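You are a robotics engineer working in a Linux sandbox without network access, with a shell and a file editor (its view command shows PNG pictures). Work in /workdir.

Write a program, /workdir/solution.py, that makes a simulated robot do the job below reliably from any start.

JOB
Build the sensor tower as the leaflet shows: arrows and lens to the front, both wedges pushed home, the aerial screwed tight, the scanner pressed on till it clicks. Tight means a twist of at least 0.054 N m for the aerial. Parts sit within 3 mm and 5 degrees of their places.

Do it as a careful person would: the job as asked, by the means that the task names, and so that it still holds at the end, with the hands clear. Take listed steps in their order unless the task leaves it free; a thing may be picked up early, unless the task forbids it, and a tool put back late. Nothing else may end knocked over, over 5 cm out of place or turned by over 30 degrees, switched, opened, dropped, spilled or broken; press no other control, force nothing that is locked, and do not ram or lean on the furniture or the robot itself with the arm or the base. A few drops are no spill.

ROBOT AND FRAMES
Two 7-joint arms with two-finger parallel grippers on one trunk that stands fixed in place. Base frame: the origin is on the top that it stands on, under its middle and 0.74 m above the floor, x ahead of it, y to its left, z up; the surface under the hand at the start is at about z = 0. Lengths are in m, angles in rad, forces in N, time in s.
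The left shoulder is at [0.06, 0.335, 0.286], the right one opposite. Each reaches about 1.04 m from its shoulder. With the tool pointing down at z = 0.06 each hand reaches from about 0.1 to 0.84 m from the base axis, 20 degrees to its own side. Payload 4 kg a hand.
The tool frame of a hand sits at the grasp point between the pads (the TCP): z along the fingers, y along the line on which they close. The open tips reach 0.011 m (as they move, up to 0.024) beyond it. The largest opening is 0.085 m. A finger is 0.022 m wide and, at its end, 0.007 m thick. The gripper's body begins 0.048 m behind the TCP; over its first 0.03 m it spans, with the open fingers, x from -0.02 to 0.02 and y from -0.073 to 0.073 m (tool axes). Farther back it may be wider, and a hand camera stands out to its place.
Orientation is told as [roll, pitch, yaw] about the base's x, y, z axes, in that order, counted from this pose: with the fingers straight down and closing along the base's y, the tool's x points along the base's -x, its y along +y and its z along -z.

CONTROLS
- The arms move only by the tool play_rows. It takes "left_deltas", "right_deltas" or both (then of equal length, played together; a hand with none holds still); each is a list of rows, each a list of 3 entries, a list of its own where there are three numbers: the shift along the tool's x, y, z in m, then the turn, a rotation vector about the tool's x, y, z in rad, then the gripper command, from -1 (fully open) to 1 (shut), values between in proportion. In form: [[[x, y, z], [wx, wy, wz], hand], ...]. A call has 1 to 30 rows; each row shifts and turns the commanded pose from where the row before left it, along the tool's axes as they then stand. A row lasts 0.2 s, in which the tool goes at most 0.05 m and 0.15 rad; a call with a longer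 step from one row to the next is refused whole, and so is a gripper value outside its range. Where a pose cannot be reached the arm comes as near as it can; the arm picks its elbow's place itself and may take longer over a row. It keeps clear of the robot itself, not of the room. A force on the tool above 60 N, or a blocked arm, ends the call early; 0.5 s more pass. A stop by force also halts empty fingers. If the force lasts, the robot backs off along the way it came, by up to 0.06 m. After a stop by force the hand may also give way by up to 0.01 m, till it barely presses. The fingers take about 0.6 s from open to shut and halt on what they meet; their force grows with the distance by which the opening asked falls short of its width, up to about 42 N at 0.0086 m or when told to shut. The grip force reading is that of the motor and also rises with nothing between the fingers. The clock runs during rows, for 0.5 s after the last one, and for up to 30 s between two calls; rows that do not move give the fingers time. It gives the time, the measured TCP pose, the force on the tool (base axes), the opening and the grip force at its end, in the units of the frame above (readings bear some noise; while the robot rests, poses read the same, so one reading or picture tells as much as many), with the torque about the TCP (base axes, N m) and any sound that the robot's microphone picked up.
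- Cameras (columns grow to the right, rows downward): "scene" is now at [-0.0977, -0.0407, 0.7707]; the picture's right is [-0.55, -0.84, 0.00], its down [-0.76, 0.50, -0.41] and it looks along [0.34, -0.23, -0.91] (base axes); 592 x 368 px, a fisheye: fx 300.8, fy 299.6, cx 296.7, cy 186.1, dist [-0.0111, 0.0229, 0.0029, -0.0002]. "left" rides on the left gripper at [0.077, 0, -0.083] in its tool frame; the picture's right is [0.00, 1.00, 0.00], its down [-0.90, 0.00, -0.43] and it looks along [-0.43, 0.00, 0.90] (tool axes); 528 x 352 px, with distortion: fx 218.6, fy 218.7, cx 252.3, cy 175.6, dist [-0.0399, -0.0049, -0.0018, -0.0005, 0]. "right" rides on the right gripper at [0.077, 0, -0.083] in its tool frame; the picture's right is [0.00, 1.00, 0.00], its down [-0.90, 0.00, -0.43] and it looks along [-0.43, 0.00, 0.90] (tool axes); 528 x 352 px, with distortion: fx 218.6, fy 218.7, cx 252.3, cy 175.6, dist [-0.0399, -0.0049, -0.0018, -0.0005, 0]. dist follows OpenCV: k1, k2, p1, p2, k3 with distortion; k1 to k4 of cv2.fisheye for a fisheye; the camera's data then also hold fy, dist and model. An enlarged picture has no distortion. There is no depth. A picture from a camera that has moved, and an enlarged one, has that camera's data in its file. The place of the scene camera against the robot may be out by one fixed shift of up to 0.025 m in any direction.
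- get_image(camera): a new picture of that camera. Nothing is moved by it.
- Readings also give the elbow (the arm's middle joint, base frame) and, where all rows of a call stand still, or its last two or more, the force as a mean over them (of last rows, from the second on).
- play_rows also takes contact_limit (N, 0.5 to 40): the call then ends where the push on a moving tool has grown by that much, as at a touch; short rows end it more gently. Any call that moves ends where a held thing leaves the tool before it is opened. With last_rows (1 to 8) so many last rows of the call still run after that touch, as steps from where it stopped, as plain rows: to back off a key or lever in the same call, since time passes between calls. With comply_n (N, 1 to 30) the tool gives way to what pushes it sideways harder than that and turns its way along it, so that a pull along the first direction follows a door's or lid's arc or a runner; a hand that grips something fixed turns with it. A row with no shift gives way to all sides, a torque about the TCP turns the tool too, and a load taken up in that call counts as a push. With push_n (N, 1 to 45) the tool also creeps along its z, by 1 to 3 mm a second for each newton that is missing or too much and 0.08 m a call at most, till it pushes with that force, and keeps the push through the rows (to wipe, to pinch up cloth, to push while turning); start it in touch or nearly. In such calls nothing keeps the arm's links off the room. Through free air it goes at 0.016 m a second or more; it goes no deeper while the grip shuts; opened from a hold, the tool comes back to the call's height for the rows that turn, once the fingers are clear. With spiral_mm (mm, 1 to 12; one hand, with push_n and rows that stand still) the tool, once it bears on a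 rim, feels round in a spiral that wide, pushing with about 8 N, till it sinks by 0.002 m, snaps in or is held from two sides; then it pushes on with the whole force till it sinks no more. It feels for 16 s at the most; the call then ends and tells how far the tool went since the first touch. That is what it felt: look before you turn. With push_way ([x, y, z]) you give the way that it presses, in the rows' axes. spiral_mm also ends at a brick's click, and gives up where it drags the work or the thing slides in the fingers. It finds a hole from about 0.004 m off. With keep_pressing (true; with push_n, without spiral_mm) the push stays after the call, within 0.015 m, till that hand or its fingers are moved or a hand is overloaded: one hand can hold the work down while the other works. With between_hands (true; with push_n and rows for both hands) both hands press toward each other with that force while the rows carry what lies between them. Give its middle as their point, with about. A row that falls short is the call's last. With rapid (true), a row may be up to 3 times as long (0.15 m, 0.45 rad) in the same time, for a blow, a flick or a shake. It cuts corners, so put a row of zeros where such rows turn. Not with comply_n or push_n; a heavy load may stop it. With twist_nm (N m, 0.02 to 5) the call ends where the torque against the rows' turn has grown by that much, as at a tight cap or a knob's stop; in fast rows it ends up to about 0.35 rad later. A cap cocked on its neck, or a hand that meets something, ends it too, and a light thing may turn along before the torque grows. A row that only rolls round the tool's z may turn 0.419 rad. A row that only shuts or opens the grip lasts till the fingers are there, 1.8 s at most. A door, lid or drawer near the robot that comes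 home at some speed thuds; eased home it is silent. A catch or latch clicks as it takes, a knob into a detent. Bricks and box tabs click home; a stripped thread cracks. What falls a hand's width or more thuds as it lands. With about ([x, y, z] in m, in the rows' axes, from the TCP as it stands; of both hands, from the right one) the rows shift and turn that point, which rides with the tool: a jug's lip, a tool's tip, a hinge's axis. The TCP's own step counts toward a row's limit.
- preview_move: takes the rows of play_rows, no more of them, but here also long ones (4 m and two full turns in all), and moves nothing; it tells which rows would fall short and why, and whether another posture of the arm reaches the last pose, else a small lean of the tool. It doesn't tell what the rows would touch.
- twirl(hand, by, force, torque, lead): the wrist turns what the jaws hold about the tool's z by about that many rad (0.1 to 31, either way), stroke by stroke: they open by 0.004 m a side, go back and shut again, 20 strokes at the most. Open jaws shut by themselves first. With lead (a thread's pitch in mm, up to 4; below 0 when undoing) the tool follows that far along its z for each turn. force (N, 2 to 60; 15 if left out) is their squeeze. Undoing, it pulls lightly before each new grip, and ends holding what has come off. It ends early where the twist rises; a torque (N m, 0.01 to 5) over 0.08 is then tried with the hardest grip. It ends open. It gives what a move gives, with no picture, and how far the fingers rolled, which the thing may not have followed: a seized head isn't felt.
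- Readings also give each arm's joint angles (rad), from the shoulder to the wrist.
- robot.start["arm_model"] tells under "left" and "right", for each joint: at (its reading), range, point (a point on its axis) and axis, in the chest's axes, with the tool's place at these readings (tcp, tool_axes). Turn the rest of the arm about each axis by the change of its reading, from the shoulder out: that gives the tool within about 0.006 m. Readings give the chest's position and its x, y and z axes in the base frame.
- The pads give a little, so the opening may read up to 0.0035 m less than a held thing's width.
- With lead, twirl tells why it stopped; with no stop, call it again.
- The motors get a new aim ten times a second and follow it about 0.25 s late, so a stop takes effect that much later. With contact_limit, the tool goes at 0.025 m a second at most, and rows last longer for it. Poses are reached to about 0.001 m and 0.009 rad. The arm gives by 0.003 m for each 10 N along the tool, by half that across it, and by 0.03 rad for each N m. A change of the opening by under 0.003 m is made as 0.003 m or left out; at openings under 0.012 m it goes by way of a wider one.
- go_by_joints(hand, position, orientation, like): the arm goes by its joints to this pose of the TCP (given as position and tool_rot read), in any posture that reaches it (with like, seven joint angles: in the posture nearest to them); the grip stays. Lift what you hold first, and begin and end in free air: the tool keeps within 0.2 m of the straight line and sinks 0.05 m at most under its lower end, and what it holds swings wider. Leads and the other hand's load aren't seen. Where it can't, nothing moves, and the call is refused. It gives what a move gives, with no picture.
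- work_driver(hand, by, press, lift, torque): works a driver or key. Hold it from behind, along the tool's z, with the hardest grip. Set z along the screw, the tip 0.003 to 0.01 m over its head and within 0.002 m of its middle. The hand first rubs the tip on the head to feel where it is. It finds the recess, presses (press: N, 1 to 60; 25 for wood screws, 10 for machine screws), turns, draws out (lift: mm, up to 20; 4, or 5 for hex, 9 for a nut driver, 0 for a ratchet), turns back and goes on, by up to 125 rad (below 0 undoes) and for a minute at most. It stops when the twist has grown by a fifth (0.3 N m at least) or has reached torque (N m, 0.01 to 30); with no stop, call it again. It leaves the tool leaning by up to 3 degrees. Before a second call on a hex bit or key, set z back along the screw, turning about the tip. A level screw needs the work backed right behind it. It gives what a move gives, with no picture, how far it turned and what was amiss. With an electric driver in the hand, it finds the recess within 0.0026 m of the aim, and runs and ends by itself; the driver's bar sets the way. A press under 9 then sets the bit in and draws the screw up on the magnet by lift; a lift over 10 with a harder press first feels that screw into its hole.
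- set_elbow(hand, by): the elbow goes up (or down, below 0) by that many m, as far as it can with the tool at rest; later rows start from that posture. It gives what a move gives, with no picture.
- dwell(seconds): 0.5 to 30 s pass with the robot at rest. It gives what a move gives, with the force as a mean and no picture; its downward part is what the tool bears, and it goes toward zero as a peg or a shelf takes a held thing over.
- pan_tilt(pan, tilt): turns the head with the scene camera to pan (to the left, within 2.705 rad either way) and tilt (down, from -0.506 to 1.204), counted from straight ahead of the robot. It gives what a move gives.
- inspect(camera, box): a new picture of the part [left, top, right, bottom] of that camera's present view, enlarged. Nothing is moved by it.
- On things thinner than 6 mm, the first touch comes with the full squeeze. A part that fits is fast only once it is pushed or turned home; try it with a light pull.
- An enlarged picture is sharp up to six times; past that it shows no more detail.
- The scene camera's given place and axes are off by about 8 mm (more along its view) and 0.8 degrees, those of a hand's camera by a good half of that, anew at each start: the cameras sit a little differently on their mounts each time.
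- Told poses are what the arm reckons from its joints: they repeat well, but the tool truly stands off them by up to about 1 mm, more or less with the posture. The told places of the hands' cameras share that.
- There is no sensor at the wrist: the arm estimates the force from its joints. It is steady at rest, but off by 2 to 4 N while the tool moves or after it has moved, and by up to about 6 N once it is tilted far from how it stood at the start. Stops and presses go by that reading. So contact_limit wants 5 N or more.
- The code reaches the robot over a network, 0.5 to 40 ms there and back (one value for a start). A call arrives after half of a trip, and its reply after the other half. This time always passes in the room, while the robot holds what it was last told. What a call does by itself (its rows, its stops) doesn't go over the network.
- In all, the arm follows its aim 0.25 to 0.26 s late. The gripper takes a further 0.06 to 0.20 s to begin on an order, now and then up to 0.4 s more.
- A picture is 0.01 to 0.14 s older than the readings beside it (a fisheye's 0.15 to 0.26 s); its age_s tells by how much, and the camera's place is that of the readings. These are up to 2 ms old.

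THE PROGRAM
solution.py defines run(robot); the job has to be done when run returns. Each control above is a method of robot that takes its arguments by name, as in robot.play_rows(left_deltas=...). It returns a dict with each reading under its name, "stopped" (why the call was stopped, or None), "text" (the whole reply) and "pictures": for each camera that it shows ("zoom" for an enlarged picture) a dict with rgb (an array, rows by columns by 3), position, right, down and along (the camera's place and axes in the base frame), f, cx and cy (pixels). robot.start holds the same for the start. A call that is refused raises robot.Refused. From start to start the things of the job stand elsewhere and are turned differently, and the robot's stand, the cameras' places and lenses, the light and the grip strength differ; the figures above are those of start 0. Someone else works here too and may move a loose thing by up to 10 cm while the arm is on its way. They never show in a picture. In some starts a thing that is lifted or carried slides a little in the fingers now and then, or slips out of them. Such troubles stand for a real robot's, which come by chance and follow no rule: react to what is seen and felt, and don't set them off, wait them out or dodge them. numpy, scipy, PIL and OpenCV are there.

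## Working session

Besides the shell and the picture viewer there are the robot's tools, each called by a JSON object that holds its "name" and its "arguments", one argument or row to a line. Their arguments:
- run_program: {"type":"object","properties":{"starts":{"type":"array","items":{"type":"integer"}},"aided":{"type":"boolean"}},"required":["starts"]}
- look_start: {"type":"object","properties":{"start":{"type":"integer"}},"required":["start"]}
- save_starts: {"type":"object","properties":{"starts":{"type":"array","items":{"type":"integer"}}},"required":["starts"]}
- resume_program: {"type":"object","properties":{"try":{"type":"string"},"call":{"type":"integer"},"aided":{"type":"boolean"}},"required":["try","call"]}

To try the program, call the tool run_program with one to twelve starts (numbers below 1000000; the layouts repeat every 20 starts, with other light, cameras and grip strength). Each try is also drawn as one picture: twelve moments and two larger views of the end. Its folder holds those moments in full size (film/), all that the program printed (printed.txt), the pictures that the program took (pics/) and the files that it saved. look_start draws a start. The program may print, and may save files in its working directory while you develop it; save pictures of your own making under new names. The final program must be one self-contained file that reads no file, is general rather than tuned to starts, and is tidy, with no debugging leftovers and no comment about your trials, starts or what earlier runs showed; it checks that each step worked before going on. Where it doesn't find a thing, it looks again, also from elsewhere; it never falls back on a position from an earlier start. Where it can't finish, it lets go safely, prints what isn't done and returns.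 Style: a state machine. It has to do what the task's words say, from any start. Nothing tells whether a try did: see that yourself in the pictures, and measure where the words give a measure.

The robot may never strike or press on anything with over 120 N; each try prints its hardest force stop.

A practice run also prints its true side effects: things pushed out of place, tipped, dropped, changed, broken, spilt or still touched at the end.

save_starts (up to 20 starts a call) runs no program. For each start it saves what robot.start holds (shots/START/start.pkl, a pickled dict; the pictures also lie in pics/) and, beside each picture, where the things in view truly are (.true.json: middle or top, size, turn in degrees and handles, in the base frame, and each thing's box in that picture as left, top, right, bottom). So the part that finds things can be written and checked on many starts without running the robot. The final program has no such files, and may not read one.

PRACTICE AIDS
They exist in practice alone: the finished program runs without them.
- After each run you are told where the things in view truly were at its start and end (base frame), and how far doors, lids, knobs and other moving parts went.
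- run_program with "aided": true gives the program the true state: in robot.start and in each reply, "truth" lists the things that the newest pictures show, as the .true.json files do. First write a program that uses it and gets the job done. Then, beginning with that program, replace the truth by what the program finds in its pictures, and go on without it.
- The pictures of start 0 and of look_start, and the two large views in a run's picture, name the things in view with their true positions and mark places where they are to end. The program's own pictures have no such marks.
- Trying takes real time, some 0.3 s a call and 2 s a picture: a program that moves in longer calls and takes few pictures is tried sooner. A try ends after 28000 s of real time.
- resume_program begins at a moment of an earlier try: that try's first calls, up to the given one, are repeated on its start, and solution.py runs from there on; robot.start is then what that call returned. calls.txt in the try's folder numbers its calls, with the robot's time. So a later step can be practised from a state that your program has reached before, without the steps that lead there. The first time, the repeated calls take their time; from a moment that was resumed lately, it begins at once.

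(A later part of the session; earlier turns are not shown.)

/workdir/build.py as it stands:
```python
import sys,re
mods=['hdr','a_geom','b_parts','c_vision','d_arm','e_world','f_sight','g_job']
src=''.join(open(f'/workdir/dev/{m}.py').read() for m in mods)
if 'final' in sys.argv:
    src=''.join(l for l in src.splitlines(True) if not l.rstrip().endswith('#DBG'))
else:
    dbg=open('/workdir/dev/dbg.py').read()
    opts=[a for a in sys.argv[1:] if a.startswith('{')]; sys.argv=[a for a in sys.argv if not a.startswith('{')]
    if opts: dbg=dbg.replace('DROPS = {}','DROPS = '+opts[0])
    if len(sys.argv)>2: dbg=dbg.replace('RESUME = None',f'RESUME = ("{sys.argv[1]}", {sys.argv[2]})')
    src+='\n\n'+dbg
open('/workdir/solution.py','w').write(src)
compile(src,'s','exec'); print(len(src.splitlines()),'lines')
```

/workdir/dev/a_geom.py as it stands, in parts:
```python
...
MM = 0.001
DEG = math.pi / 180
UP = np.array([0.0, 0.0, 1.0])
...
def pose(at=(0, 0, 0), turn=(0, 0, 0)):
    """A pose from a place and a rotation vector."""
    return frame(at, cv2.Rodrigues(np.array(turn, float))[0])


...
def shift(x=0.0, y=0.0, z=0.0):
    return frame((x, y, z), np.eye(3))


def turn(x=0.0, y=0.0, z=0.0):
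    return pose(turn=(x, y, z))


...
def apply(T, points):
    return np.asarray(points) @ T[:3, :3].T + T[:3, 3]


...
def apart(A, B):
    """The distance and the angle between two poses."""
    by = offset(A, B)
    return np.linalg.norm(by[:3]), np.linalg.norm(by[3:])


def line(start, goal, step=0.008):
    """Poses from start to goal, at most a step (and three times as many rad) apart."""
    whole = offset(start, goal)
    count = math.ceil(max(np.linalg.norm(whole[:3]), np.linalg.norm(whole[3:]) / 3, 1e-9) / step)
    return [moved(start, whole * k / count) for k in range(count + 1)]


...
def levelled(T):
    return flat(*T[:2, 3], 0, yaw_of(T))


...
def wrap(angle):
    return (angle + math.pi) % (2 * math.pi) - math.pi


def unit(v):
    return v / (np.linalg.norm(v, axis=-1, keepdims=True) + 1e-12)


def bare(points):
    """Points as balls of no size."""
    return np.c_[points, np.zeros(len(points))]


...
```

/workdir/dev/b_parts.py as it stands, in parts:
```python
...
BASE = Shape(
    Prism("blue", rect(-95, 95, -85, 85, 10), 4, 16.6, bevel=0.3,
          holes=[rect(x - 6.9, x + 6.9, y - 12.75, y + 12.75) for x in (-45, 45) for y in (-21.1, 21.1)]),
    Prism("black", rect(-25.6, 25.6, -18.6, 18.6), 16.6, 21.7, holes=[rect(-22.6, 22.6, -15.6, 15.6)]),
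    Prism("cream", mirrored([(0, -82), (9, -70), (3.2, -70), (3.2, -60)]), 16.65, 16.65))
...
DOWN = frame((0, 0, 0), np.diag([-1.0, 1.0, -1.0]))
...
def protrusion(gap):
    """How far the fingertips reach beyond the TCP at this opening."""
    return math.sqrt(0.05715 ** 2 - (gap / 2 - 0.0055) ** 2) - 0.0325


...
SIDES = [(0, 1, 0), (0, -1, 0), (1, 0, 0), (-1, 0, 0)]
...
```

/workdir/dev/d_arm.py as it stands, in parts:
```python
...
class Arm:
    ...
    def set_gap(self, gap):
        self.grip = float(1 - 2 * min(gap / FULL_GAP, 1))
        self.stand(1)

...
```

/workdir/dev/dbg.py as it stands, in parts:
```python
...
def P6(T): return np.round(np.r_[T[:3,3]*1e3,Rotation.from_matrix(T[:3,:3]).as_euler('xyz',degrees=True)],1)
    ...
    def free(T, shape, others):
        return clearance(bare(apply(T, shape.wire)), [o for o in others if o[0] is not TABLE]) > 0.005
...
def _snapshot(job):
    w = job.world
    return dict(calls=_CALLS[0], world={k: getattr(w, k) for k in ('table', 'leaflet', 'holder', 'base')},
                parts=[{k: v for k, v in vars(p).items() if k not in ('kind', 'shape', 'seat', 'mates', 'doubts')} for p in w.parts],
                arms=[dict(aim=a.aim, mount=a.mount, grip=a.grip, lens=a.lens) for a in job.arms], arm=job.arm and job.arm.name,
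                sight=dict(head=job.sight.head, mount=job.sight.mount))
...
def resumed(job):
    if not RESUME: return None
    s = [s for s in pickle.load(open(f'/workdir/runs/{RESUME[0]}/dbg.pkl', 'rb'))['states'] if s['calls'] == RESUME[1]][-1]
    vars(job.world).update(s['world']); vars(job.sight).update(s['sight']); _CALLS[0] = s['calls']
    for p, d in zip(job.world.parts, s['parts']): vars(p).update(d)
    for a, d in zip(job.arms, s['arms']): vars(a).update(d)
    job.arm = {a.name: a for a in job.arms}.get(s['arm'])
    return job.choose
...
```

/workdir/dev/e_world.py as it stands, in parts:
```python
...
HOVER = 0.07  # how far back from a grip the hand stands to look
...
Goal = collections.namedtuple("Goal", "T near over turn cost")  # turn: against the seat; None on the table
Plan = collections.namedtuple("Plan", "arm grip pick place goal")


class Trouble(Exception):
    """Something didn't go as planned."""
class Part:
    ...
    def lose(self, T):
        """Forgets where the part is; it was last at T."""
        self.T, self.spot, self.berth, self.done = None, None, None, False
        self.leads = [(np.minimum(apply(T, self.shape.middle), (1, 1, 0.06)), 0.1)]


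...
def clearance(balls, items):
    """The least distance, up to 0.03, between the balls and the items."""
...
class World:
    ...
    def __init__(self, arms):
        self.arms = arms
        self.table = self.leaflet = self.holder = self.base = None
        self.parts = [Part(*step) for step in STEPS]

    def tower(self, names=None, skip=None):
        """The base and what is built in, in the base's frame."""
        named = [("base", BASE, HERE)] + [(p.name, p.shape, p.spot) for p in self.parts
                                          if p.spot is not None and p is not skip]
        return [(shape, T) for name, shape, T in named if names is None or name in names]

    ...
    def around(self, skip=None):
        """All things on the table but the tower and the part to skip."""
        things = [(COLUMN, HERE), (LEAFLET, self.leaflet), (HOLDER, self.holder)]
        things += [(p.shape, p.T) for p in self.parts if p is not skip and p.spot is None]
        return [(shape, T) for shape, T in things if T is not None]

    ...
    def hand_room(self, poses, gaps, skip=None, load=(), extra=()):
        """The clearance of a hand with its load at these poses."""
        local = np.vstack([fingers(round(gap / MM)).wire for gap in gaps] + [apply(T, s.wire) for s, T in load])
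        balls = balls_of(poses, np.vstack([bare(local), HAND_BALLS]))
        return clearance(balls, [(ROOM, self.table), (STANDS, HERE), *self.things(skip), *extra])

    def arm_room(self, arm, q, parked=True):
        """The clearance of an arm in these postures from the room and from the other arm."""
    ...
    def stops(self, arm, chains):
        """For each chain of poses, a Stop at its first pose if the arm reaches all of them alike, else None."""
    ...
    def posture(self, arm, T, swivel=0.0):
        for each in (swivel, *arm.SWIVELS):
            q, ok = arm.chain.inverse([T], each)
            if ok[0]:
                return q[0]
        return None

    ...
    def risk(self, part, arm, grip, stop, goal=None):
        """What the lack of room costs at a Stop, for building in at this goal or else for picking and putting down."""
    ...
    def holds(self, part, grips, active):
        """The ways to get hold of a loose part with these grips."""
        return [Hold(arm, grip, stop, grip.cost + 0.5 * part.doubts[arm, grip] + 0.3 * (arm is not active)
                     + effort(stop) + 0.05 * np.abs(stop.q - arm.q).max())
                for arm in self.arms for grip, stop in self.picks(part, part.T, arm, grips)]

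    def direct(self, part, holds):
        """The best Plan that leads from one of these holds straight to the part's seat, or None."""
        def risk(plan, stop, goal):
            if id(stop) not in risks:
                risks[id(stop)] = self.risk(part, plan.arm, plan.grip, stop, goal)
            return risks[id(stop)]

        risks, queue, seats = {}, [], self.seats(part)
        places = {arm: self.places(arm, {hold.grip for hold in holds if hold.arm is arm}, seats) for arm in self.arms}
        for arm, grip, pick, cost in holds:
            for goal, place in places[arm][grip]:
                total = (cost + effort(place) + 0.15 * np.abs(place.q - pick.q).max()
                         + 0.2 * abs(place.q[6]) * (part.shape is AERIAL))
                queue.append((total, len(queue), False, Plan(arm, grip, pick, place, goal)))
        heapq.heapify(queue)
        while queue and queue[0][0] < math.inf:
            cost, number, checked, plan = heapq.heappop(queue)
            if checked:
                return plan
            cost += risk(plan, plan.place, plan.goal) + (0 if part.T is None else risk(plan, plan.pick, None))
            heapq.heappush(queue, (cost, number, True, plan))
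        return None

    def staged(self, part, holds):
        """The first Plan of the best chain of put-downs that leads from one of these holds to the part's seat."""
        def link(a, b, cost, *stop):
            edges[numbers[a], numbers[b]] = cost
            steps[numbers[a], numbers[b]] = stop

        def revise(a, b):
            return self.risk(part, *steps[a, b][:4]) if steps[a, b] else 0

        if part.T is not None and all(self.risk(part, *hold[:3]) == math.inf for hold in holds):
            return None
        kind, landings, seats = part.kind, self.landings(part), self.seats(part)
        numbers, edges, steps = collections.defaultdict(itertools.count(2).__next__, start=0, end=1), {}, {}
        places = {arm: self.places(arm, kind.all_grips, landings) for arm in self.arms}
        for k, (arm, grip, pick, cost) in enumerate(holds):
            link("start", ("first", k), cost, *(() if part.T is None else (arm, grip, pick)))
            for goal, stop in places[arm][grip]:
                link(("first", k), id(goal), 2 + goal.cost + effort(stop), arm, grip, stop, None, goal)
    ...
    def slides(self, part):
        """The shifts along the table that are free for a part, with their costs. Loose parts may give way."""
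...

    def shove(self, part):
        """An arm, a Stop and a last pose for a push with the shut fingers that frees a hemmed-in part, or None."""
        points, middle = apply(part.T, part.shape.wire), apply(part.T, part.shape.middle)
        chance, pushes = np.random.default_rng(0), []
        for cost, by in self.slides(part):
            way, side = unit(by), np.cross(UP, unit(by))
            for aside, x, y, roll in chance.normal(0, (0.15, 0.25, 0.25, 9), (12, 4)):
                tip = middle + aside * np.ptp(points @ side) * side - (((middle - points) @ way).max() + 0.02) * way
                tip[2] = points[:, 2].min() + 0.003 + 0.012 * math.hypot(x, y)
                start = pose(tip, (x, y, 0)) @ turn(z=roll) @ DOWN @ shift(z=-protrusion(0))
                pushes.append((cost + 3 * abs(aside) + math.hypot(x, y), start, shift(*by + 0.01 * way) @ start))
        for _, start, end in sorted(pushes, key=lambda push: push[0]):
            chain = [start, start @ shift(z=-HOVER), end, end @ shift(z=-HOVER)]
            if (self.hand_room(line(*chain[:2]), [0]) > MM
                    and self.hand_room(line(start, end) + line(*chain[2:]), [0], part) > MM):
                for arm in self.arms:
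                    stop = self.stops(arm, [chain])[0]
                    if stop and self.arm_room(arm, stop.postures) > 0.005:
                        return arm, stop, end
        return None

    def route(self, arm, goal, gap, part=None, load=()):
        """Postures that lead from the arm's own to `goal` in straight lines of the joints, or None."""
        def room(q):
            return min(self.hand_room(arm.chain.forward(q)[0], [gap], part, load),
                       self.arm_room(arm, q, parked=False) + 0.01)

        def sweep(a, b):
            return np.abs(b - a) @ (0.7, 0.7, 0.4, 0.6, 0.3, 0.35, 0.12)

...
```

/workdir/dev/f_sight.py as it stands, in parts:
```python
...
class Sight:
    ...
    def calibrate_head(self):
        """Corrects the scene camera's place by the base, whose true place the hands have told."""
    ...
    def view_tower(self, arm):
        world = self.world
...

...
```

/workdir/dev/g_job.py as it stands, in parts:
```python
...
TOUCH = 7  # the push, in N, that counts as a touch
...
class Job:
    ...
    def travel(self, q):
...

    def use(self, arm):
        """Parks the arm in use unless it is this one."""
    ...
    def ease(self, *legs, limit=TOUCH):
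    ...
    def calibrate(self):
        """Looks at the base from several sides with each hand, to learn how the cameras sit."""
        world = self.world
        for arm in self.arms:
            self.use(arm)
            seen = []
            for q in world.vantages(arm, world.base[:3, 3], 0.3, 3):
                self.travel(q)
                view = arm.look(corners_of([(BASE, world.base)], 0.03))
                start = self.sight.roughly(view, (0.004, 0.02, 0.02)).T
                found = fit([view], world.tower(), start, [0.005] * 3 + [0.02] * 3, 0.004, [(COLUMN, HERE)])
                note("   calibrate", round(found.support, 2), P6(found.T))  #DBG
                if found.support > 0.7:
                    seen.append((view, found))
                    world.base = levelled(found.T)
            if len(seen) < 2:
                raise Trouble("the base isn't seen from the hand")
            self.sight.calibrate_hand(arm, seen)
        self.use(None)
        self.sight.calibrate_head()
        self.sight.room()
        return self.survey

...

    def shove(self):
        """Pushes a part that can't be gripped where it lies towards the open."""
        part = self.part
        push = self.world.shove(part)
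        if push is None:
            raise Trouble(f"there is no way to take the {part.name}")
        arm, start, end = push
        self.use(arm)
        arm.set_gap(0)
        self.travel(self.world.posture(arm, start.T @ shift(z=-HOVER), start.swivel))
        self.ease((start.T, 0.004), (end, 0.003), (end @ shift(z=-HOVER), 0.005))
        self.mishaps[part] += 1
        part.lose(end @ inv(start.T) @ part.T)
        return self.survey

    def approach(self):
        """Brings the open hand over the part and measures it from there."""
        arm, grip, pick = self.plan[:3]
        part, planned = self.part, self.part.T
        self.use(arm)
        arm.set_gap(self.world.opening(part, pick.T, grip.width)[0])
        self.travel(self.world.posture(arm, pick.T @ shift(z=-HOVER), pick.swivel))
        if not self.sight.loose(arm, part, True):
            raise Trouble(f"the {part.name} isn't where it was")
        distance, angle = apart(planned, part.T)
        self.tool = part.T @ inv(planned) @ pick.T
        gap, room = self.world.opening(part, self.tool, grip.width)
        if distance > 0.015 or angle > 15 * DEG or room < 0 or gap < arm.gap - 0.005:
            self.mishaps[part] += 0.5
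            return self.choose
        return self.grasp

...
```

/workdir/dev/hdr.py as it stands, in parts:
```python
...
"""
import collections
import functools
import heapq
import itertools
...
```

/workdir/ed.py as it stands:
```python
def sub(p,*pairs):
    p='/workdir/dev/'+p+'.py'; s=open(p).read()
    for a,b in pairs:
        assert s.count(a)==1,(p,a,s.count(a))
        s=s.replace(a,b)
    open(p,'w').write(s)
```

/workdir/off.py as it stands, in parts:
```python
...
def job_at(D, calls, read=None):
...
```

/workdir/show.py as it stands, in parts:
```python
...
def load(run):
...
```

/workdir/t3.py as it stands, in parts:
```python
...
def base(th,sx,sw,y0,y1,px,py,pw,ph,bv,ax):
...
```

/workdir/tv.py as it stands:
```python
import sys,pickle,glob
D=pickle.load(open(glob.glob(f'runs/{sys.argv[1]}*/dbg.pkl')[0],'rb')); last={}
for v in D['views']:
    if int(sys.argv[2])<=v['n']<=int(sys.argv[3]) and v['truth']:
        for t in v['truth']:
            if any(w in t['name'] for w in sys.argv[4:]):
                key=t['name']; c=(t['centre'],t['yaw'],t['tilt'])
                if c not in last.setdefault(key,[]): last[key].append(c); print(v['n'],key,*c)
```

{"name": "run_program", "arguments": {
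  "starts": [171,172,173,174,175,176,177,178],
  "aided": true
}}

```text
start 171: the program ran to its end; ended at 1130 s after 567 calls; force stops 0; side effects: none; picture: runs/036_start171/film.png
truly, at the start (base frame, m): tower base middle [0.297, 0.022, 0.011], turned 0.0 degrees; gyro module middle [0.06, -0.128, 0.011], turned -153.0 degrees; tabbed side wall middle [0.312, 0.278, 0.07], turned -90.0 degrees; tabbed side wall middle [0.362, 0.278, 0.07], turned -90.0 degrees; notched front panel middle [0.212, 0.277, 0.047], turned -90.0 degrees; windowed rear panel middle [0.262, 0.277, 0.047], turned -90.0 degrees; camera middle [0.141, -0.029, 0.015], turned -141.0 degrees; roof plate middle [0.302, -0.22, 0.012], turned -100.0 degrees; wedge middle [0.147, -0.333, 0.013], turned -98.0 degrees; wedge middle [0.429, -0.26, 0.013], turned -80.0 degrees; laser scanner middle [0.09, 0.069, 0.024], turned -85.0 degrees; aerial middle [0.338, 0.186, 0.055], turned -90.0 degrees; leaflet middle [0.528, -0.004, 0.133], turned -89.0 degrees; panel holder middle [0.288, 0.263, 0.017], turned -90.0 degrees
truly, at the end (base frame, m): tower base middle [0.297, 0.023, 0.011], turned 0.0 degrees; tabbed side wall middle [0.343, 0.022, 0.063], turned -90.0 degrees; tabbed side wall middle [0.252, 0.023, 0.063], turned -90.0 degrees; notched front panel middle [0.297, -0.022, 0.052], turned 180.0 degrees; windowed rear panel middle [0.298, 0.068, 0.052], turned 180.0 degrees; camera middle [0.298, -0.028, 0.071], turned 0.0 degrees; roof plate middle [0.298, 0.023, 0.099], turned 0.0 degrees; wedge middle [0.345, 0.023, 0.112], turned 0.0 degrees; wedge middle [0.25, 0.023, 0.112], turned 180.0 degrees; laser scanner middle [0.298, 0.023, 0.123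], turned -26.0 degrees; aerial middle [0.354, 0.069, 0.145], turned -88.0 degrees
carry: INDUCED drop of the gyro module in carry
lift: INDUCED drop of the scanner in lift
The tower is built.
calls 567 cpu 119

start 172: the program ran to its end; ended at 1031 s after 546 calls; force stops 0; side effects: none; picture: runs/036_start172/film.png
truly, at the start (base frame, m): tower base middle [0.3, 0.033, 0.011], turned -90.0 degrees; gyro module middle [0.132, -0.116, 0.011], turned 161.0 degrees; tabbed side wall middle [0.365, 0.339, 0.07], turned -89.0 degrees; tabbed side wall middle [0.415, 0.339, 0.07], turned -89.0 degrees; notched front panel middle [0.265, 0.337, 0.047], turned -89.0 degrees; windowed rear panel middle [0.315, 0.338, 0.047], turned -89.0 degrees; camera middle [0.195, -0.229, 0.015], turned 60.0 degrees; roof plate middle [0.375, -0.17, 0.012], turned -90.0 degrees; wedge middle [0.242, -0.325, 0.013], turned -124.0 degrees; wedge middle [0.459, -0.294, 0.013], turned -55.0 degrees; laser scanner middle [0.155, 0.175, 0.024], turned -122.0 degrees; aerial middle [0.391, 0.247, 0.055], turned -89.0 degrees; leaflet middle [0.574, -0.011, 0.133], turned -92.0 degrees; panel holder middle [0.34, 0.323, 0.017], turned -89.0 degrees
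truly, at the end (base frame, m): tower base middle [0.298, 0.033, 0.011], turned -89.0 degrees; tabbed side wall middle [0.298, -0.012, 0.063], turned -179.0 degrees; tabbed side wall middle [0.297, 0.078, 0.063], turned -179.0 degrees; notched front panel middle [0.253, 0.033, 0.052], turned -89.0 degrees; windowed rear panel middle [0.343, 0.034, 0.052], turned -89.0 degrees; camera middle [0.247, 0.033, 0.071], turned -89.0 degrees; roof plate middle [0.297, 0.033, 0.099], turned -89.0 degrees; wedge middle [0.297, 0.081, 0.112], turned 91.0 degrees; wedge middle [0.298, -0.015, 0.112], turned -89.0 degrees; laser scanner middle [0.297, 0.033, 0.123], turned -160.0 degrees; aerial middle [0.344, -0.022, 0.145], turned -107.0 degrees
carry: INDUCED drop of the rear panel in carry
carry: INDUCED drop of the aerial in carry
The tower is built.
calls 546 cpu 84

start 173: the program ran to its end; ended at 1091 s after 571 calls; force stops 0; side effects: none; picture: runs/036_start173/film.png
truly, at the start (base frame, m): tower base middle [0.351, 0.005, 0.011], turned 1.0 degrees; gyro module middle [0.189, 0.098, 0.011], turned 1.0 degrees; tabbed side wall middle [0.377, 0.275, 0.07], turned -87.0 degrees; tabbed side wall middle [0.426, 0.277, 0.07], turned -87.0 degrees; notched front panel middle [0.277, 0.27, 0.047], turned -87.0 degrees; windowed rear panel middle [0.327, 0.273, 0.047], turned -87.0 degrees; camera middle [0.201, 0.006, 0.015], turned 172.0 degrees; roof plate middle [0.313, -0.208, 0.012], turned -68.0 degrees; wedge middle [0.414, -0.368, 0.013], turned -117.0 degrees; wedge middle [0.329, -0.398, 0.013], turned -79.0 degrees; laser scanner middle [0.069, 0.072, 0.024], turned 180.0 degrees; aerial middle [0.406, 0.184, 0.055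], turned -87.0 degrees; leaflet middle [0.582, -0.019, 0.133], turned -91.0 degrees; panel holder middle [0.352, 0.259, 0.017], turned -87.0 degrees
truly, at the end (base frame, m): tower base middle [0.351, 0.005, 0.011], turned 0.0 degrees; gyro module middle [0.35, 0.006, 0.028], turned 0.0 degrees; tabbed side wall middle [0.395, 0.005, 0.063], turned -90.0 degrees; tabbed side wall middle [0.305, 0.004, 0.063], turned -89.0 degrees; notched front panel middle [0.35, -0.04, 0.052], turned -179.0 degrees; windowed rear panel middle [0.35, 0.05, 0.052], turned -180.0 degrees; camera middle [0.35, -0.047, 0.071], turned 1.0 degrees; roof plate middle [0.35, 0.004, 0.099], turned 1.0 degrees; wedge middle [0.303, 0.004, 0.112], turned -179.0 degrees; wedge middle [0.398, 0.004, 0.112], turned 1.0 degrees; laser scanner middle [0.35, 0.004, 0.123], turned 131.0 degrees; aerial middle [0.406, 0.051, 0.145], turned -119.0 degrees
lower: INDUCED drop of the rear panel in lower
carry: INDUCED drop of the camera in carry
carry: the arm was stopped: stopped (right hand): the held thing left the tool; the commanded pose is now the measured one
The tower is built.
calls 571 cpu 107

start 174: the program ran to its end; ended at 959 s after 506 calls; force stops 0; side effects: none; picture: runs/036_start174/film.png
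truly, at the start (base frame, m): tower base middle [0.29, 0.045, 0.011], turned -90.0 degrees; gyro module middle [0.141, -0.067, 0.011], turned 134.0 degrees; tabbed side wall middle [0.372, 0.287, 0.07], turned -87.0 degrees; tabbed side wall middle [0.422, 0.289, 0.07], turned -87.0 degrees; notched front panel middle [0.272, 0.282, 0.047], turned -87.0 degrees; windowed rear panel middle [0.322, 0.284, 0.047], turned -87.0 degrees; camera middle [0.271, -0.145, 0.015], turned 44.0 degrees; roof plate middle [0.375, -0.17, 0.012], turned -90.0 degrees; wedge middle [0.254, -0.289, 0.013], turned -109.0 degrees; wedge middle [0.351, -0.331, 0.013], turned -53.0 degrees; laser scanner middle [0.153, 0.153, 0.024], turned -68.0 degrees; aerial middle [0.402, 0.196, 0.055], turned -87.0 degrees; leaflet middle [0.584, 0.045, 0.133], turned -90.0 degrees; panel holder middle [0.348, 0.27, 0.017], turned -87.0 degrees
truly, at the end (base frame, m): tower base middle [0.289, 0.045, 0.011], turned -90.0 degrees; tabbed side wall middle [0.289, 0.001, 0.063], turned -180.0 degrees; tabbed side wall middle [0.288, 0.091, 0.063], turned -180.0 degrees; notched front panel middle [0.244, 0.046, 0.052], turned -90.0 degrees; windowed rear panel middle [0.334, 0.046, 0.052], turned -90.0 degrees; camera middle [0.238, 0.045, 0.071], turned -90.0 degrees; roof plate middle [0.288, 0.046, 0.099], turned -90.0 degrees; wedge middle [0.288, -0.002, 0.112], turned -91.0 degrees; wedge middle [0.288, 0.094, 0.112], turned 91.0 degrees; laser scanner middle [0.288, 0.046, 0.123], turned -106.0 degrees; aerial middle [0.335, -0.01, 0.145], turned -133.0 degrees
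lower: INDUCED drop of the right wedge in lower
The tower is built.
calls 506 cpu 69

start 175: the program ran to its end; ended at 2909 s after 1432 calls; force stops 0; side effects: none; picture: runs/036_start175/film.png
truly, at the start (base frame, m): tower base middle [0.304, 0.03, 0.011], turned -85.0 degrees; gyro module middle [0.061, 0.106, 0.011], turned 177.0 degrees; tabbed side wall middle [0.325, 0.284, 0.07], turned -82.0 degrees; tabbed side wall middle [0.374, 0.291, 0.07], turned -82.0 degrees; notched front panel middle [0.226, 0.27, 0.047], turned -82.0 degrees; windowed rear panel middle [0.275, 0.277, 0.047], turned -82.0 degrees; camera middle [0.157, -0.079, 0.015], turned -170.0 degrees; roof plate middle [0.306, -0.172, 0.012], turned -86.0 degrees; wedge middle [0.21, -0.313, 0.013], turned -58.0 degrees; wedge middle [0.435, -0.294, 0.013], turned -116.0 degrees; laser scanner middle [0.131, 0.23, 0.024], turned -73.0 degrees; aerial middle [0.363, 0.196, 0.055], turned -82.0 degrees; leaflet middle [0.534, 0.045, 0.133], turned -90.0 degrees; panel holder middle [0.302, 0.266, 0.017], turned -82.0 degrees
truly, at the end (base frame, m): tower base middle [0.303, 0.031, 0.011], turned -87.0 degrees; tabbed side wall middle [0.306, -0.014, 0.063], turned -176.0 degrees; tabbed side wall middle [0.3, 0.076, 0.063], turned 3.0 degrees; notched front panel middle [0.258, 0.028, 0.052], turned -86.0 degrees; windowed rear panel middle [0.348, 0.034, 0.052], turned -86.0 degrees; camera middle [0.253, 0.028, 0.071], turned -86.0 degrees; roof plate middle [0.303, 0.031, 0.099], turned -86.0 degrees; wedge middle [0.306, -0.016, 0.112], turned -86.0 degrees; wedge middle [0.3, 0.078, 0.112], turned 94.0 degrees; laser scanner middle [0.131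, 0.23, 0.024], turned -73.0 degrees; aerial middle [0.395, 0.066, 0.006], turned -2.0 degrees
grasp: the gyro module isn't between the fingers
carry: INDUCED drop of the left wall in carry
lower: INDUCED drop of the right wedge in lower
carry: INDUCED drop of the aerial in carry
shove: there is no way to take the aerial
shove: there is no way to take the aerial
shove: there is no way to take the aerial
shove: the hand was stopped: stopped in row 26 (left hand): the force on the tool changed by as much as was asked; the commanded pose now lies on the row's line, as far along as the tool got
shove: there is no way to take the aerial
shove: there is no way to take the aerial
Not done: aerial, scanner
calls 1432 cpu 635

start 176: the program ran to its end; ended at 1051 s after 521 calls; force stops 0; side effects: none; picture: runs/036_start176/film.png
truly, at the start (base frame, m): tower base middle [0.243, 0.114, 0.011], turned -3.0 degrees; gyro module middle [-0.012, 0.105, 0.011], turned 70.0 degrees; tabbed side wall middle [0.28, 0.361, 0.07], turned -89.0 degrees; tabbed side wall middle [0.33, 0.362, 0.07], turned -89.0 degrees; notched front panel middle [0.18, 0.359, 0.047], turned -89.0 degrees; windowed rear panel middle [0.23, 0.36, 0.047], turned -89.0 degrees; camera middle [0.047, -0.126, 0.015], turned -145.0 degrees; roof plate middle [0.234, -0.112, 0.012], turned -73.0 degrees; wedge middle [0.179, -0.297, 0.013], turned -82.0 degrees; wedge middle [0.291, -0.291, 0.013], turned -60.0 degrees; laser scanner middle [0.014, 0.216, 0.024], turned -67.0 degrees; aerial middle [0.307, 0.269, 0.055], turned -89.0 degrees; leaflet middle [0.474, 0.116, 0.133], turned -91.0 degrees; panel holder middle [0.255, 0.345, 0.017], turned -89.0 degrees
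truly, at the end (base frame, m): tower base middle [0.248, 0.115, 0.011], turned -4.0 degrees; tabbed side wall middle [0.293, 0.112, 0.063], turned -94.0 degrees; tabbed side wall middle [0.203, 0.117, 0.063], turned -94.0 degrees; camera middle [0.244, 0.063, 0.071], turned -4.0 degrees; roof plate middle [0.248, 0.114, 0.099], turned -3.0 degrees; wedge middle [0.297, 0.112, 0.112], turned -2.0 degrees; wedge middle [0.2, 0.117, 0.112], turned 177.0 degrees; laser scanner middle [0.248, 0.114, 0.123], turned -101.0 degrees; aerial middle [0.306, 0.157, 0.145], turned -93.0 degrees
carry: INDUCED drop of the scanner in carry
The tower is built.
calls 521 cpu 134

start 177: the program ran to its end; ended at 890 s after 454 calls; force stops 0; side effects: none; picture: runs/036_start177/film.png
truly, at the start (base frame, m): tower base middle [0.29, 0.039, 0.011], turned -94.0 degrees; gyro module middle [0.135, -0.011, 0.011], turned 93.0 degrees; tabbed side wall middle [0.375, 0.316, 0.07], turned -92.0 degrees; tabbed side wall middle [0.425, 0.314, 0.07], turned -92.0 degrees; notched front panel middle [0.275, 0.321, 0.047], turned -92.0 degrees; windowed rear panel middle [0.325, 0.319, 0.047], turned -92.0 degrees; camera middle [0.119, -0.121, 0.015], turned -109.0 degrees; roof plate middle [0.322, -0.18, 0.012], turned -88.0 degrees; wedge middle [0.201, -0.185, 0.013], turned -95.0 degrees; wedge middle [0.365, -0.308, 0.013], turned -72.0 degrees; laser scanner middle [0.133, 0.079, 0.024], turned -54.0 degrees; aerial middle [0.396, 0.223, 0.055], turned -92.0 degrees; leaflet middle [0.574, 0.048, 0.133], turned -89.0 degrees; panel holder middle [0.35, 0.303, 0.017], turned -92.0 degrees
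truly, at the end (base frame, m): tower base middle [0.287, 0.039, 0.011], turned -95.0 degrees; tabbed side wall middle [0.283, -0.006, 0.063], turned 175.0 degrees; tabbed side wall middle [0.29, 0.084, 0.063], turned 175.0 degrees; notched front panel middle [0.242, 0.043, 0.052], turned -95.0 degrees; windowed rear panel middle [0.332, 0.035, 0.052], turned -95.0 degrees; camera middle [0.237, 0.042, 0.071], turned -95.0 degrees; roof plate middle [0.286, 0.039, 0.099], turned -95.0 degrees; wedge middle [0.29, 0.087, 0.112], turned 85.0 degrees; wedge middle [0.282, -0.009, 0.112], turned -95.0 degrees; laser scanner middle [0.286, 0.039, 0.123], turned -85.0 degrees; aerial middle [0.327, -0.021, 0.145], turned -62.0 degrees
lift: INDUCED drop of the roof in lift
The tower is built.
calls 454 cpu 78

start 178: the program ran to its end; ended at 1020 s after 511 calls; force stops 0; side effects: none; picture: runs/036_start178/film.png
truly, at the start (base frame, m): tower base middle [0.29, 0.075, 0.011], turned -87.0 degrees; gyro module middle [0.1, 0.031, 0.011], turned -160.0 degrees; tabbed side wall middle [0.371, 0.371, 0.07], turned -92.0 degrees; tabbed side wall middle [0.421, 0.37, 0.07], turned -92.0 degrees; notched front panel middle [0.271, 0.375, 0.047], turned -92.0 degrees; windowed rear panel middle [0.321, 0.373, 0.047], turned -92.0 degrees; camera middle [0.185, -0.134, 0.015], turned -154.0 degrees; roof plate middle [0.375, -0.12, 0.012], turned -90.0 degrees; wedge middle [0.437, -0.245, 0.013], turned -95.0 degrees; wedge middle [0.244, -0.224, 0.013], turned -86.0 degrees; laser scanner middle [0.184, 0.279, 0.024], turned -63.0 degrees; aerial middle [0.393, 0.279, 0.055], turned -92.0 degrees; leaflet middle [0.568, 0.087, 0.133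], turned -92.0 degrees; panel holder middle [0.346, 0.357, 0.017], turned -92.0 degrees
truly, at the end (base frame, m): tower base middle [0.286, 0.08, 0.011], turned -87.0 degrees; tabbed side wall middle [0.288, 0.035, 0.063], turned -177.0 degrees; tabbed side wall middle [0.283, 0.125, 0.063], turned -177.0 degrees; notched front panel middle [0.241, 0.078, 0.052], turned -87.0 degrees; windowed rear panel middle [0.331, 0.083, 0.052], turned -87.0 degrees; camera middle [0.235, 0.077, 0.071], turned -87.0 degrees; roof plate middle [0.285, 0.08, 0.099], turned -87.0 degrees; wedge middle [0.283, 0.128, 0.112], turned 94.0 degrees; wedge middle [0.288, 0.033, 0.112], turned -87.0 degrees; laser scanner middle [0.285, 0.08, 0.123], turned 112.0 degrees; aerial middle [0.335, 0.027, 0.145], turned -143.0 degrees
carry: INDUCED drop of the scanner in carry
The tower is built.
calls 511 cpu 98
```

```bash
cd /workdir && python nv.py 036_start175 440 1432 | grep -E "^(!!|== (shove|choose|approach|grasp))" | cut -c1-130 | head -50; python tv.py 036_start175 400 1432 aerial base; ls runs/036_start175/film
```

```text
!! INDUCED drop of the right wedge in lower | truth wedge [0.422, -0.353, 0.006] 165.0 90 [0.0, 0.013] | truth wedge [0.299, 0.081
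== choose right wedge call 462
== choose right wedge call 554
== choose left wedge call 574
== approach right wedge call 574 | loose 1.99 [ 0.11 0.4 0.87 -0.11 -0.28 -0. ] [ 425.6 -341.8 6.8 -90.1 -0. 165.2]
== grasp right wedge call 580 | loose 1.97 [-0.1 0.2 -0.75 -0.14 0.52 0.02] [ 425.9 -341.1 6.6 -90.3 0. 164.7]
== choose right wedge call 594
== approach right wedge call 594 | round [(1.9), (1.06)] [0. 0.] | loose 1.9 [-0.92 0.02 -0.28 0. -0.04 -0.44] [ 369.2 -260.4 -0.3
== grasp right wedge call 600 | loose 1.92 [-0.42 0.06 0.16 0.01 -0.05 0.01] [ 368.8 -260.6 -0.1 0. -0.1 29.6]
== choose right wedge call 632
== approach aerial call 632 | holder 1.83 [-0.04 -0.61 0.54 -0.17 0.14 -0.01] | loose 1.74 [0.22 0.14 0.12 0. 0. 0. ] [362.8 196.2
== grasp aerial call 636 | loose 1.65 [0.09 0.18 0.43 0. 0. 0. ] [363. 196.1 12.5 0. 0. -81.7]
!! INDUCED drop of the aerial in carry | truth aerial [0.391, 0.114, 0.006] 7.0 90 [-0.003, 0.015]
== choose aerial call 659
== choose aerial call 695
== choose right wedge call 715
== shove aerial call 715
== choose aerial call 730
== choose aerial call 766
== shove aerial call 766
!! there is no way to take the aerial | truth aerial [0.39, 0.114, 0.006] 8.0 91 [-0.004, 0.016]
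== choose aerial call 778
== choose aerial call 814
== choose right wedge call 834
== shove aerial call 834
== choose aerial call 856
== choose aerial call 892
== shove aerial call 892
== choose aerial call 914
== choose aerial call 950
== shove aerial call 950
!! there is no way to take the aerial | truth aerial [0.392, 0.093, 0.006] 5.0 91 [-0.004, 0.016]
== choose aerial call 962
== choose aerial call 998
== choose right wedge call 1018
== shove aerial call 1018
!! there is no way to take the aerial | truth aerial [0.392, 0.093, 0.006] 5.0 91 [-0.004, 0.016]
== choose aerial call 1030
== choose aerial call 1066
== choose right wedge call 1086
== shove aerial call 1086
== choose aerial call 1108
== choose aerial call 1144
== shove aerial call 1144
!! the hand was stopped: stopped in row 26 (left hand): the force on the tool changed by as much as was asked; the commanded pose 
== choose aerial call 1164
== choose aerial call 1200
== choose right wedge call 1220
== shove aerial call 1220
== choose aerial call 1242
401 tower base [0.304, 0.034, 0.011] -85.0 0
401 aerial [0.363, 0.197, 0.055] -82.0 0
653 aerial [0.391, 0.114, 0.006] 7.0 90
724 aerial [0.39, 0.114, 0.006] 8.0 91
850 aerial [0.393, 0.09, 0.006] 5.0 91
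908 aerial [0.392, 0.093, 0.006] 5.0 91
1102 aerial [0.392, 0.093, 0.006] 4.0 91
1158 tower base [0.303, 0.031, 0.011] -87.0 0
1158 aerial [0.393, 0.087, 0.006] 3.0 91
1236 aerial [0.393, 0.09, 0.006] 0.0 90
1426 aerial [0.395, 0.066, 0.006] -2.0 91
00_0s.png
01_78s.png
02_135s.png
03_274s.png
04_551s.png
05_839s.png
06_1036s.png
07_1374s.png
08_1844s.png
09_2299s.png
10_2584s.png
11_2909s.png
```

```bash
cd /workdir && python - <<'EOF'
exec(open('off.py').read())
D=load('036_start175'); print([v['n'] for v in D['views'] if 660<v['n']<735])
EOF
python nv.py 036_start175 715 724 full | cut -c1-150; python nv.py 036_start175 834 850 full | grep -v " go " | cut -c1-150; python show.py 036_start175 687:- 695:- c2 x0.7
```

```text
[664, 665, 670, 675, 684, 685, 690, 695, 704, 705, 710, 715, 724, 725, 726, 727, 728, 729, 730]

#715 view left f=509
sits left wedge 1.73 [ 0.41 0.24 0.88 0.3 -0.37 0.01]
sits right wedge 1.51 [ 0.62 0.43 0.72 -0.12 -0.68 -0.53]
== choose right wedge call 715
== shove aerial call 715
#716 rows left 1 p=[250.8 33.6 287.9] F=[0.8, 0.5, -1.2] gap=0.0 gf=31.4
#717 go left p=[424.1 62. 99.2] F=[-1.0, 0.0, 0.2] gap=0.0 gf=31.6
#718 rows left 30 cl7} p=[402.6 89.1 31.1] F=[1.4, -1.0, -2.5] gap=0.0 gf=31.3
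#719 rows left 17 cl7} p=[417.4 100.1 100.2] F=[0.4, -1.6, -3.2] gap=0.0 gf=31.2
== survey aerial call 719
#720 go left p=[507.3 134.5 226.5] F=[-0.3, 0.4, -0.1] gap=0.0 gf=31.0
#721 go left p=[553.6 192.6 377.4] F=[1.0, -0.4, -2.5] gap=0.0 gf=31.6
#722 go left p=[541.6 264.8 539.1] F=[2.4, 1.0, -1.9] gap=0.0 gf=31.7
#723 go left p=[466.9 328.3 692.5] F=[-0.3, 2.3, -0.9] gap=0.0 gf=31.8
#724 view scene f=354

#834 view right f=514
sits left wedge 1.7 [-0.12 0.34 1.04 0.32 -0.07 0.46]
sits right wedge 1.65 [ 0.83 0.23 1.3 -0.74 -0.72 -0.65]
== choose right wedge call 834
== shove aerial call 834
#839 rows left 1 p=[467.3 328.4 692.3] F=[0.0, 2.3, -0.6] gap=0.0 gf=31.7
#844 rows left 30 cl7} p=[395.5 139.8 31.5] F=[0.5, 0.7, 0.1] gap=0.0 gf=31.3
#845 rows left 16 cl7} p=[414.6 123.9 98.8] F=[0.8, 0.6, -1.4] gap=0.0 gf=31.4
== survey aerial call 845
#850 view scene f=354Traceback (most recent call last):
  File "/workdir/show.py", line 19, in <module>
    n,_,ks=a.partition(':'); n=int(n); v=view_of(D,n); F=[f for f in D['fits'] if f['n']==n]
                                         ~~~~~~~^^^^^
  File "/workdir/show.py", line 11, in view_of
    v=[v for v in D['views'] if v['n']==n][0]; R=v['told']
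      ~~~~~~~~~~~~~~~~~~~~~~~~~~~~~~~~~~~~^^^
IndexError: list index out of range
```

View /workdir/runs/036_start175/film/11_2909s.png

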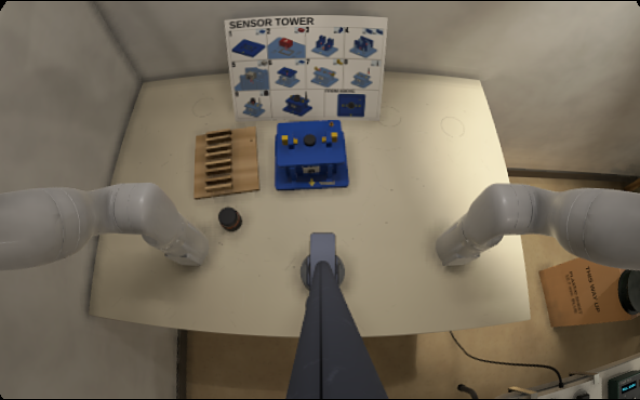

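```bash
cd /workdir && cat > t51.py <<'EOF'
exec(open('off.py').read())
import time
D=load('036_start175'); job=job_at(D,715); w=job.world; part=w.parts[9]
print(P6(part.T),P6(w.base),P6(w.leaflet),P6(w.holder))
t=time.time(); S=sorted(w.slides(part),key=lambda s:s[0]); print(len(S),time.time()-t)
for c,by in S[:6]+S[6::max(1,len(S)//12)]: print(round(c,2),np.round(by*1e3))
ch=np.random.default_rng(0); res=[]
for k in range(2500):
    x,y,roll=ch.normal(0,(0.3,0.3,9)); X=ch.uniform(0.385,0.405)
    start=pose((X,0.175,0.003+0.012*math.hypot(x,y)),(x,y,0))@turn(z=roll)@DOWN@shift(z=-protrusion(0))
    res.append((w.hand_room(line(start,shift(-0.012,-0.25)@start,0.02),[0],part),x/DEG,y/DEG,wrap(roll)/DEG,X*1e3))
res.sort(reverse=True)
for r in res[:12]: print(np.round(np.array(r)*(1e3,1,1,1,1),1))
EOF
python t51.py
```

```text
[ 386.2  156.4    8.7 -180.    90.    96.1] [303.3  35.1   0.2   0.2   0.1 -84.8] [537.   45.7   0.    0.    0.  -90.1] [302.1 265.4   0.    0.    0.  -81.7]
227 0.4469716548919678
-0.71 [ 22. -21.   0.]
-0.68 [ 23. -19.   0.]
-0.68 [ 22. -33.   0.]
-0.63 [ 20. -22.   0.]
-0.62 [ 24. -18.   0.]
-0.6 [ 25. -32.   0.]
-0.6 [ 22. -45.   0.]
-0.44 [ 28. -41.   0.]
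-0.36 [ 22. -87.   0.]
-0.26 [  28. -158.    0.]
-0.17 [  30. -288.    0.]
-0.07 [  9. -29.   0.]
0.04 [ 37. -93.   0.]
0.12 [ 40. -45.   0.]
0.24 [  4. -40.   0.]
0.29 [  18. -169.    0.]
0.38 [36. 35.  0.]
0.45 [ -1. -30.   0.]
0.58 [  49. -121.    0.]
[ -4.3  -0.8  10.4  -0.3 402.3]
[ -4.4  -1.6   9.4  12.4 403.6]
[ -4.6   2.2  13.6  12.2 404.1]
[ -4.7   7.4  10.5 -30.8 403. ]
[ -4.7  -4.2  13.7 -35.  401.8]
[ -4.9  -2.4  14.3 -18.1 402.5]
[ -5.   -4.   14.4  32.2 404.5]
[ -5.1   7.7  13.5  26.  403.1]
[ -5.2  11.1   8.9 -14.3 401.5]
[ -5.3   4.2  15.1 -27.9 403.2]
[ -5.3   0.5  14.2  -0.2 392.4]
[ -5.3  32.1  11.1 -26.1 400.4]
```

```bash
cd /workdir && cp -r dev bak/dev_1730 && cat > e.py <<'EOF'
exec(open('ed.py').read())
s=open('dev/e_world.py').read()
old=s[s.index("    def shove(self, part):"):s.index("    def route(self")]
sub('e_world',
(old,'''    def push(self, shape, T, slides, free):
        """The cheapest Push of a thing at T by one of these slides, or None. `free` tells whether the hand has room
        at some poses once the thing has made a slide."""
        points, middle = apply(T, shape.wire), apply(T, shape.middle)
        chance, pushes = np.random.default_rng(0), []
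        for cost, by in slides:
            way, side = unit(by), np.cross(UP, unit(by))
            for aside, x, y, roll in chance.normal(0, (0.15, 0.25, 0.25, 9), (12, 4)):
                tip = middle + aside * np.ptp(points @ side) * side - (((middle - points) @ way).max() + 0.02) * way
                tip[2] = points[:, 2].min() + 0.003 + 0.012 * math.hypot(x, y)
                start = pose(tip, (x, y, 0)) @ turn(z=roll) @ DOWN @ shift(z=-protrusion(0))
                pushes.append((cost + 3 * abs(aside) + math.hypot(x, y), start, by))
        for _, start, by in sorted(pushes, key=lambda push: push[0]):
            end = shift(*by + 0.01 * unit(by)) @ start
            chain = [start, start @ shift(z=-HOVER), end, end @ shift(z=-HOVER)]
            if self.hand_room(line(*chain[:2]), [0]) > MM and free(line(start, end) + line(*chain[2:]), by):
                for arm in self.arms:
                    stop = self.stops(arm, [chain])[0]
                    if stop and self.arm_room(arm, stop.postures) > 0.005:
                        return Push(arm, stop, end, by)
        return None

    def shove(self, part):
        """A Push that brings a hemmed-in part towards the open, or None."""
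        return self.push(part.shape, part.T, self.slides(part), lambda poses, _: self.hand_room(poses, [0], part) > MM)

    def shifted(self, by):
        """The workplace as it would be with the tower shifted."""
        other = copy.copy(self)
        other.base = shift(*by) @ self.base
        return other

    def make_room(self, part):
        """A Push on the roof, or else on the base, that moves the tower so that a part can be gripped, or None."""
        def helps(world):
            return (apart(world.base, self.home)[0] < 0.045
                    and clearance(bare(apply(world.base, BASE.wire)), self.around()) > 0
                    and not world.hemmed_in(part, world.holds(part, part.kind.all_grips, None)))

        shape, spot = self.tower(["base", "roof"])[-1]
        slides = [(0, by) for by in np.array(SIDES) @ self.base[:3, :3].T * 0.035 if helps(self.shifted(by))]
        return self.push(shape, self.base @ spot, 8 * slides,
                         lambda poses, by: self.shifted(by).hand_room(poses, [0]) > MM)

'''),
('''Plan = collections.namedtuple("Plan", "arm grip pick place goal")
''','''Plan = collections.namedtuple("Plan", "arm grip pick place goal")
Push = collections.namedtuple("Push", "arm start end by")  # with the shut fingers; by: the shift of what is pushed
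'''),
('''        self.table = self.leaflet = self.holder = self.base = None
''','''        self.table = self.leaflet = self.holder = self.base = None
        self.home = None  # where the base stood at first
'''),
('''    def direct(self, part, holds):''','''    def hemmed_in(self, part, holds):
        return all(self.risk(part, *hold[:3]) == math.inf for hold in holds)

    def direct(self, part, holds):'''),
('''        if part.T is not None and all(self.risk(part, *hold[:3]) == math.inf for hold in holds):''',
 '''        if part.T is not None and self.hemmed_in(part, holds):'''))
sub('hdr',('import collections\n','import collections\nimport copy\n'))
s=open('dev/g_job.py').read()
old=s[s.index("    def shove(self):"):s.index("    def approach(self)")]
sub('g_job',(old,'''    def shove(self):
        """Frees a part that can't be gripped where it lies: pushes the tower a little aside, or else the part."""
        world, part = self.world, self.part
        aside = world.make_room(part)
        push = aside or world.shove(part)
        if push is None:
            raise Trouble(f"there is no way to take the {part.name}")
        arm, start, end, by = push
        self.use(arm)
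        arm.set_gap(0)
        self.travel(world.posture(arm, start.T @ shift(z=-HOVER), start.swivel))
        self.ease((start.T, 0.004))
        self.ease((end, 0.003), (end @ shift(z=-HOVER), 0.005), limit=15 if aside else TOUCH)
        self.mishaps[part] += 1
        if aside:
            world.base = shift(*by) @ world.base
            self.sight.view_tower(arm)
        else:
            part.lose(shift(*by) @ part.T)
        return self.survey

'''),
('''        self.sight.calibrate_head()
        self.sight.room()
''','''        world.home = world.base
        self.sight.calibrate_head()
        self.sight.room()
'''))
sub('dbg',("('table', 'leaflet', 'holder', 'base')","('table', 'leaflet', 'holder', 'base', 'home')"),
("    for p, d in zip(job.world.parts, s['parts']): vars(p).update(d)","    if job.world.home is None: job.world.home = job.world.base\n    for p, d in zip(job.world.parts, s['parts']): vars(p).update(d)"))
EOF
python e.py; cat > t51.py <<'EOF'
exec(open('off.py').read())
import time
D=load('036_start175'); job=job_at(D,715); w=job.world; part=w.parts[9]; w.home=w.base
for by in np.array(SIDES) @ w.base[:3,:3].T*0.035:
    o=w.shifted(by); t=time.time(); H=o.holds(part,part.kind.all_grips,None)
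    print(np.round(by*1e3),clearance(bare(apply(o.base,BASE.wire)),w.around()),len(H),sorted(round(o.risk(part,*h[:3]),2) for h in H)[:4],round(time.time()-t,1))
t=time.time(); p=w.make_room(part); print(p and (p.arm.name,P6(p.start.T),P6(p.end),p.by),time.time()-t)
p=w.shove(part); print(p and (p.arm.name,P6(p.start.T),P6(p.end),p.by))
EOF
python t51.py
```

```text
[35.  3.  0.] -0.0009620436137334721 276 [inf, inf, inf, inf] 8.3
[-35.  -3.  -0.] 0.03 276 [np.float64(0.26), np.float64(0.26), np.float64(0.26), np.float64(0.26)] 5.8
[  3. -35.  -0.] 0.005913982497038527 276 [np.float64(0.26), np.float64(0.26), np.float64(0.26), np.float64(0.26)] 6.1
[-3. 35.  0.] 0.0028017300800453667 276 [inf, inf, inf, inf] 7.9
('right', array([ 287.1,  139.1,  116.8, -165. ,   15.3, -164.5]), array([ 291.1,   94.3,  116.7, -165. ,   15.3, -164.5]), array([ 0.  , -0.03, -0.  ])) 9.44096326828003
('left', array([ 408.4,   55.7,   31.8, -176.5,  -13.4, -174.9]), array([ 401.5,   95.1,   31.8, -176.5,  -13.4, -174.9]), array([-0.01,  0.03,  0.  ]))
```

```bash
cd /workdir && cat > e.py <<'EOF'
exec(open('ed.py').read())
sub('e_world',('''        slides = [(0, by) for by in np.array(SIDES) @ self.base[:3, :3].T * 0.035 if helps(self.shifted(by))]
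''','''        towards = unit(apply(part.T, part.shape.middle) - self.base[:3, 3])
        slides = [(way @ towards, 0.035 * way) for way in np.array(SIDES) @ levelled(self.base)[:3, :3].T
                  if helps(self.shifted(0.035 * way))]
'''))
EOF
python e.py; python t51.py | tail -2; python build.py 036_start175 715; grep -c . runs/036_start175/calls.txt; sed -n '714,717p' runs/036_start175/calls.txt; grep -E "#71[3-6] " runs/036_start175/notes.txt | cut -c1-60
```

```text
('left', array([392.1,  41.2, 116.6, 161.5,  -4.6, -73. ]), array([347.3,  37.2, 116.6, 161.5,  -4.6, -73. ]), array([-0.03, -0.  ,  0.  ])) 9.424414157867432
('left', array([ 408.4,   55.7,   31.8, -176.5,  -13.4, -174.9]), array([ 401.5,   95.1,   31.8, -176.5,  -13.4, -174.9]), array([-0.01,  0.03,  0.  ]))
2410 lines
1432
714 1282.8 s go_by_joints
715 1282.8 s inspect
716 1304.3 s play_rows
717 1306.5 s go_by_joints
      #713 t=1280.5 go_by_joints left   p=[272.   23.1 289.3
      #714 t=1282.8 go_by_joints left   p=[250.8  33.6 287.9
      #715 view left f=509
      #716 t=1304.3 play_rows left 1  p=[250.8  33.6 287.9] 
```

{"name": "resume_program", "arguments": {
  "try": "036_start175",
  "call": 715,
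  "aided": true
}}

```text
start 175: the program ran to its end; ended at 1612 s after 108 calls; force stops 0; side effects: none; picture: runs/037_start175/film.png
truly, at the start (base frame, m): tower base middle [0.304, 0.03, 0.011], turned -85.0 degrees; gyro module middle [0.061, 0.106, 0.011], turned 177.0 degrees; tabbed side wall middle [0.325, 0.284, 0.07], turned -82.0 degrees; tabbed side wall middle [0.374, 0.291, 0.07], turned -82.0 degrees; notched front panel middle [0.226, 0.27, 0.047], turned -82.0 degrees; windowed rear panel middle [0.275, 0.277, 0.047], turned -82.0 degrees; camera middle [0.157, -0.079, 0.015], turned -170.0 degrees; roof plate middle [0.306, -0.172, 0.012], turned -86.0 degrees; wedge middle [0.21, -0.313, 0.013], turned -58.0 degrees; wedge middle [0.435, -0.294, 0.013], turned -116.0 degrees; laser scanner middle [0.131, 0.23, 0.024], turned -73.0 degrees; aerial middle [0.363, 0.196, 0.055], turned -82.0 degrees; leaflet middle [0.534, 0.045, 0.133], turned -90.0 degrees; panel holder middle [0.302, 0.266, 0.017], turned -82.0 degrees
truly, at the end (base frame, m): tower base middle [0.273, 0.031, 0.011], turned -83.0 degrees; tabbed side wall middle [0.278, -0.014, 0.063], turned -173.0 degrees; tabbed side wall middle [0.267, 0.076, 0.063], turned 7.0 degrees; notched front panel middle [0.228, 0.026, 0.052], turned -83.0 degrees; windowed rear panel middle [0.317, 0.037, 0.052], turned -83.0 degrees; camera middle [0.223, 0.025, 0.071], turned -83.0 degrees; roof plate middle [0.273, 0.031, 0.099], turned -83.0 degrees; wedge middle [0.279, -0.017, 0.112], turned -83.0 degrees; wedge middle [0.267, 0.078, 0.112], turned 97.0 degrees; laser scanner middle [0.273, 0.031, 0.123], turned -110.0 degrees; aerial middle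 [0.325, -0.019, 0.145], turned -13.0 degrees
The tower is built.
calls 823 cpu 40
```

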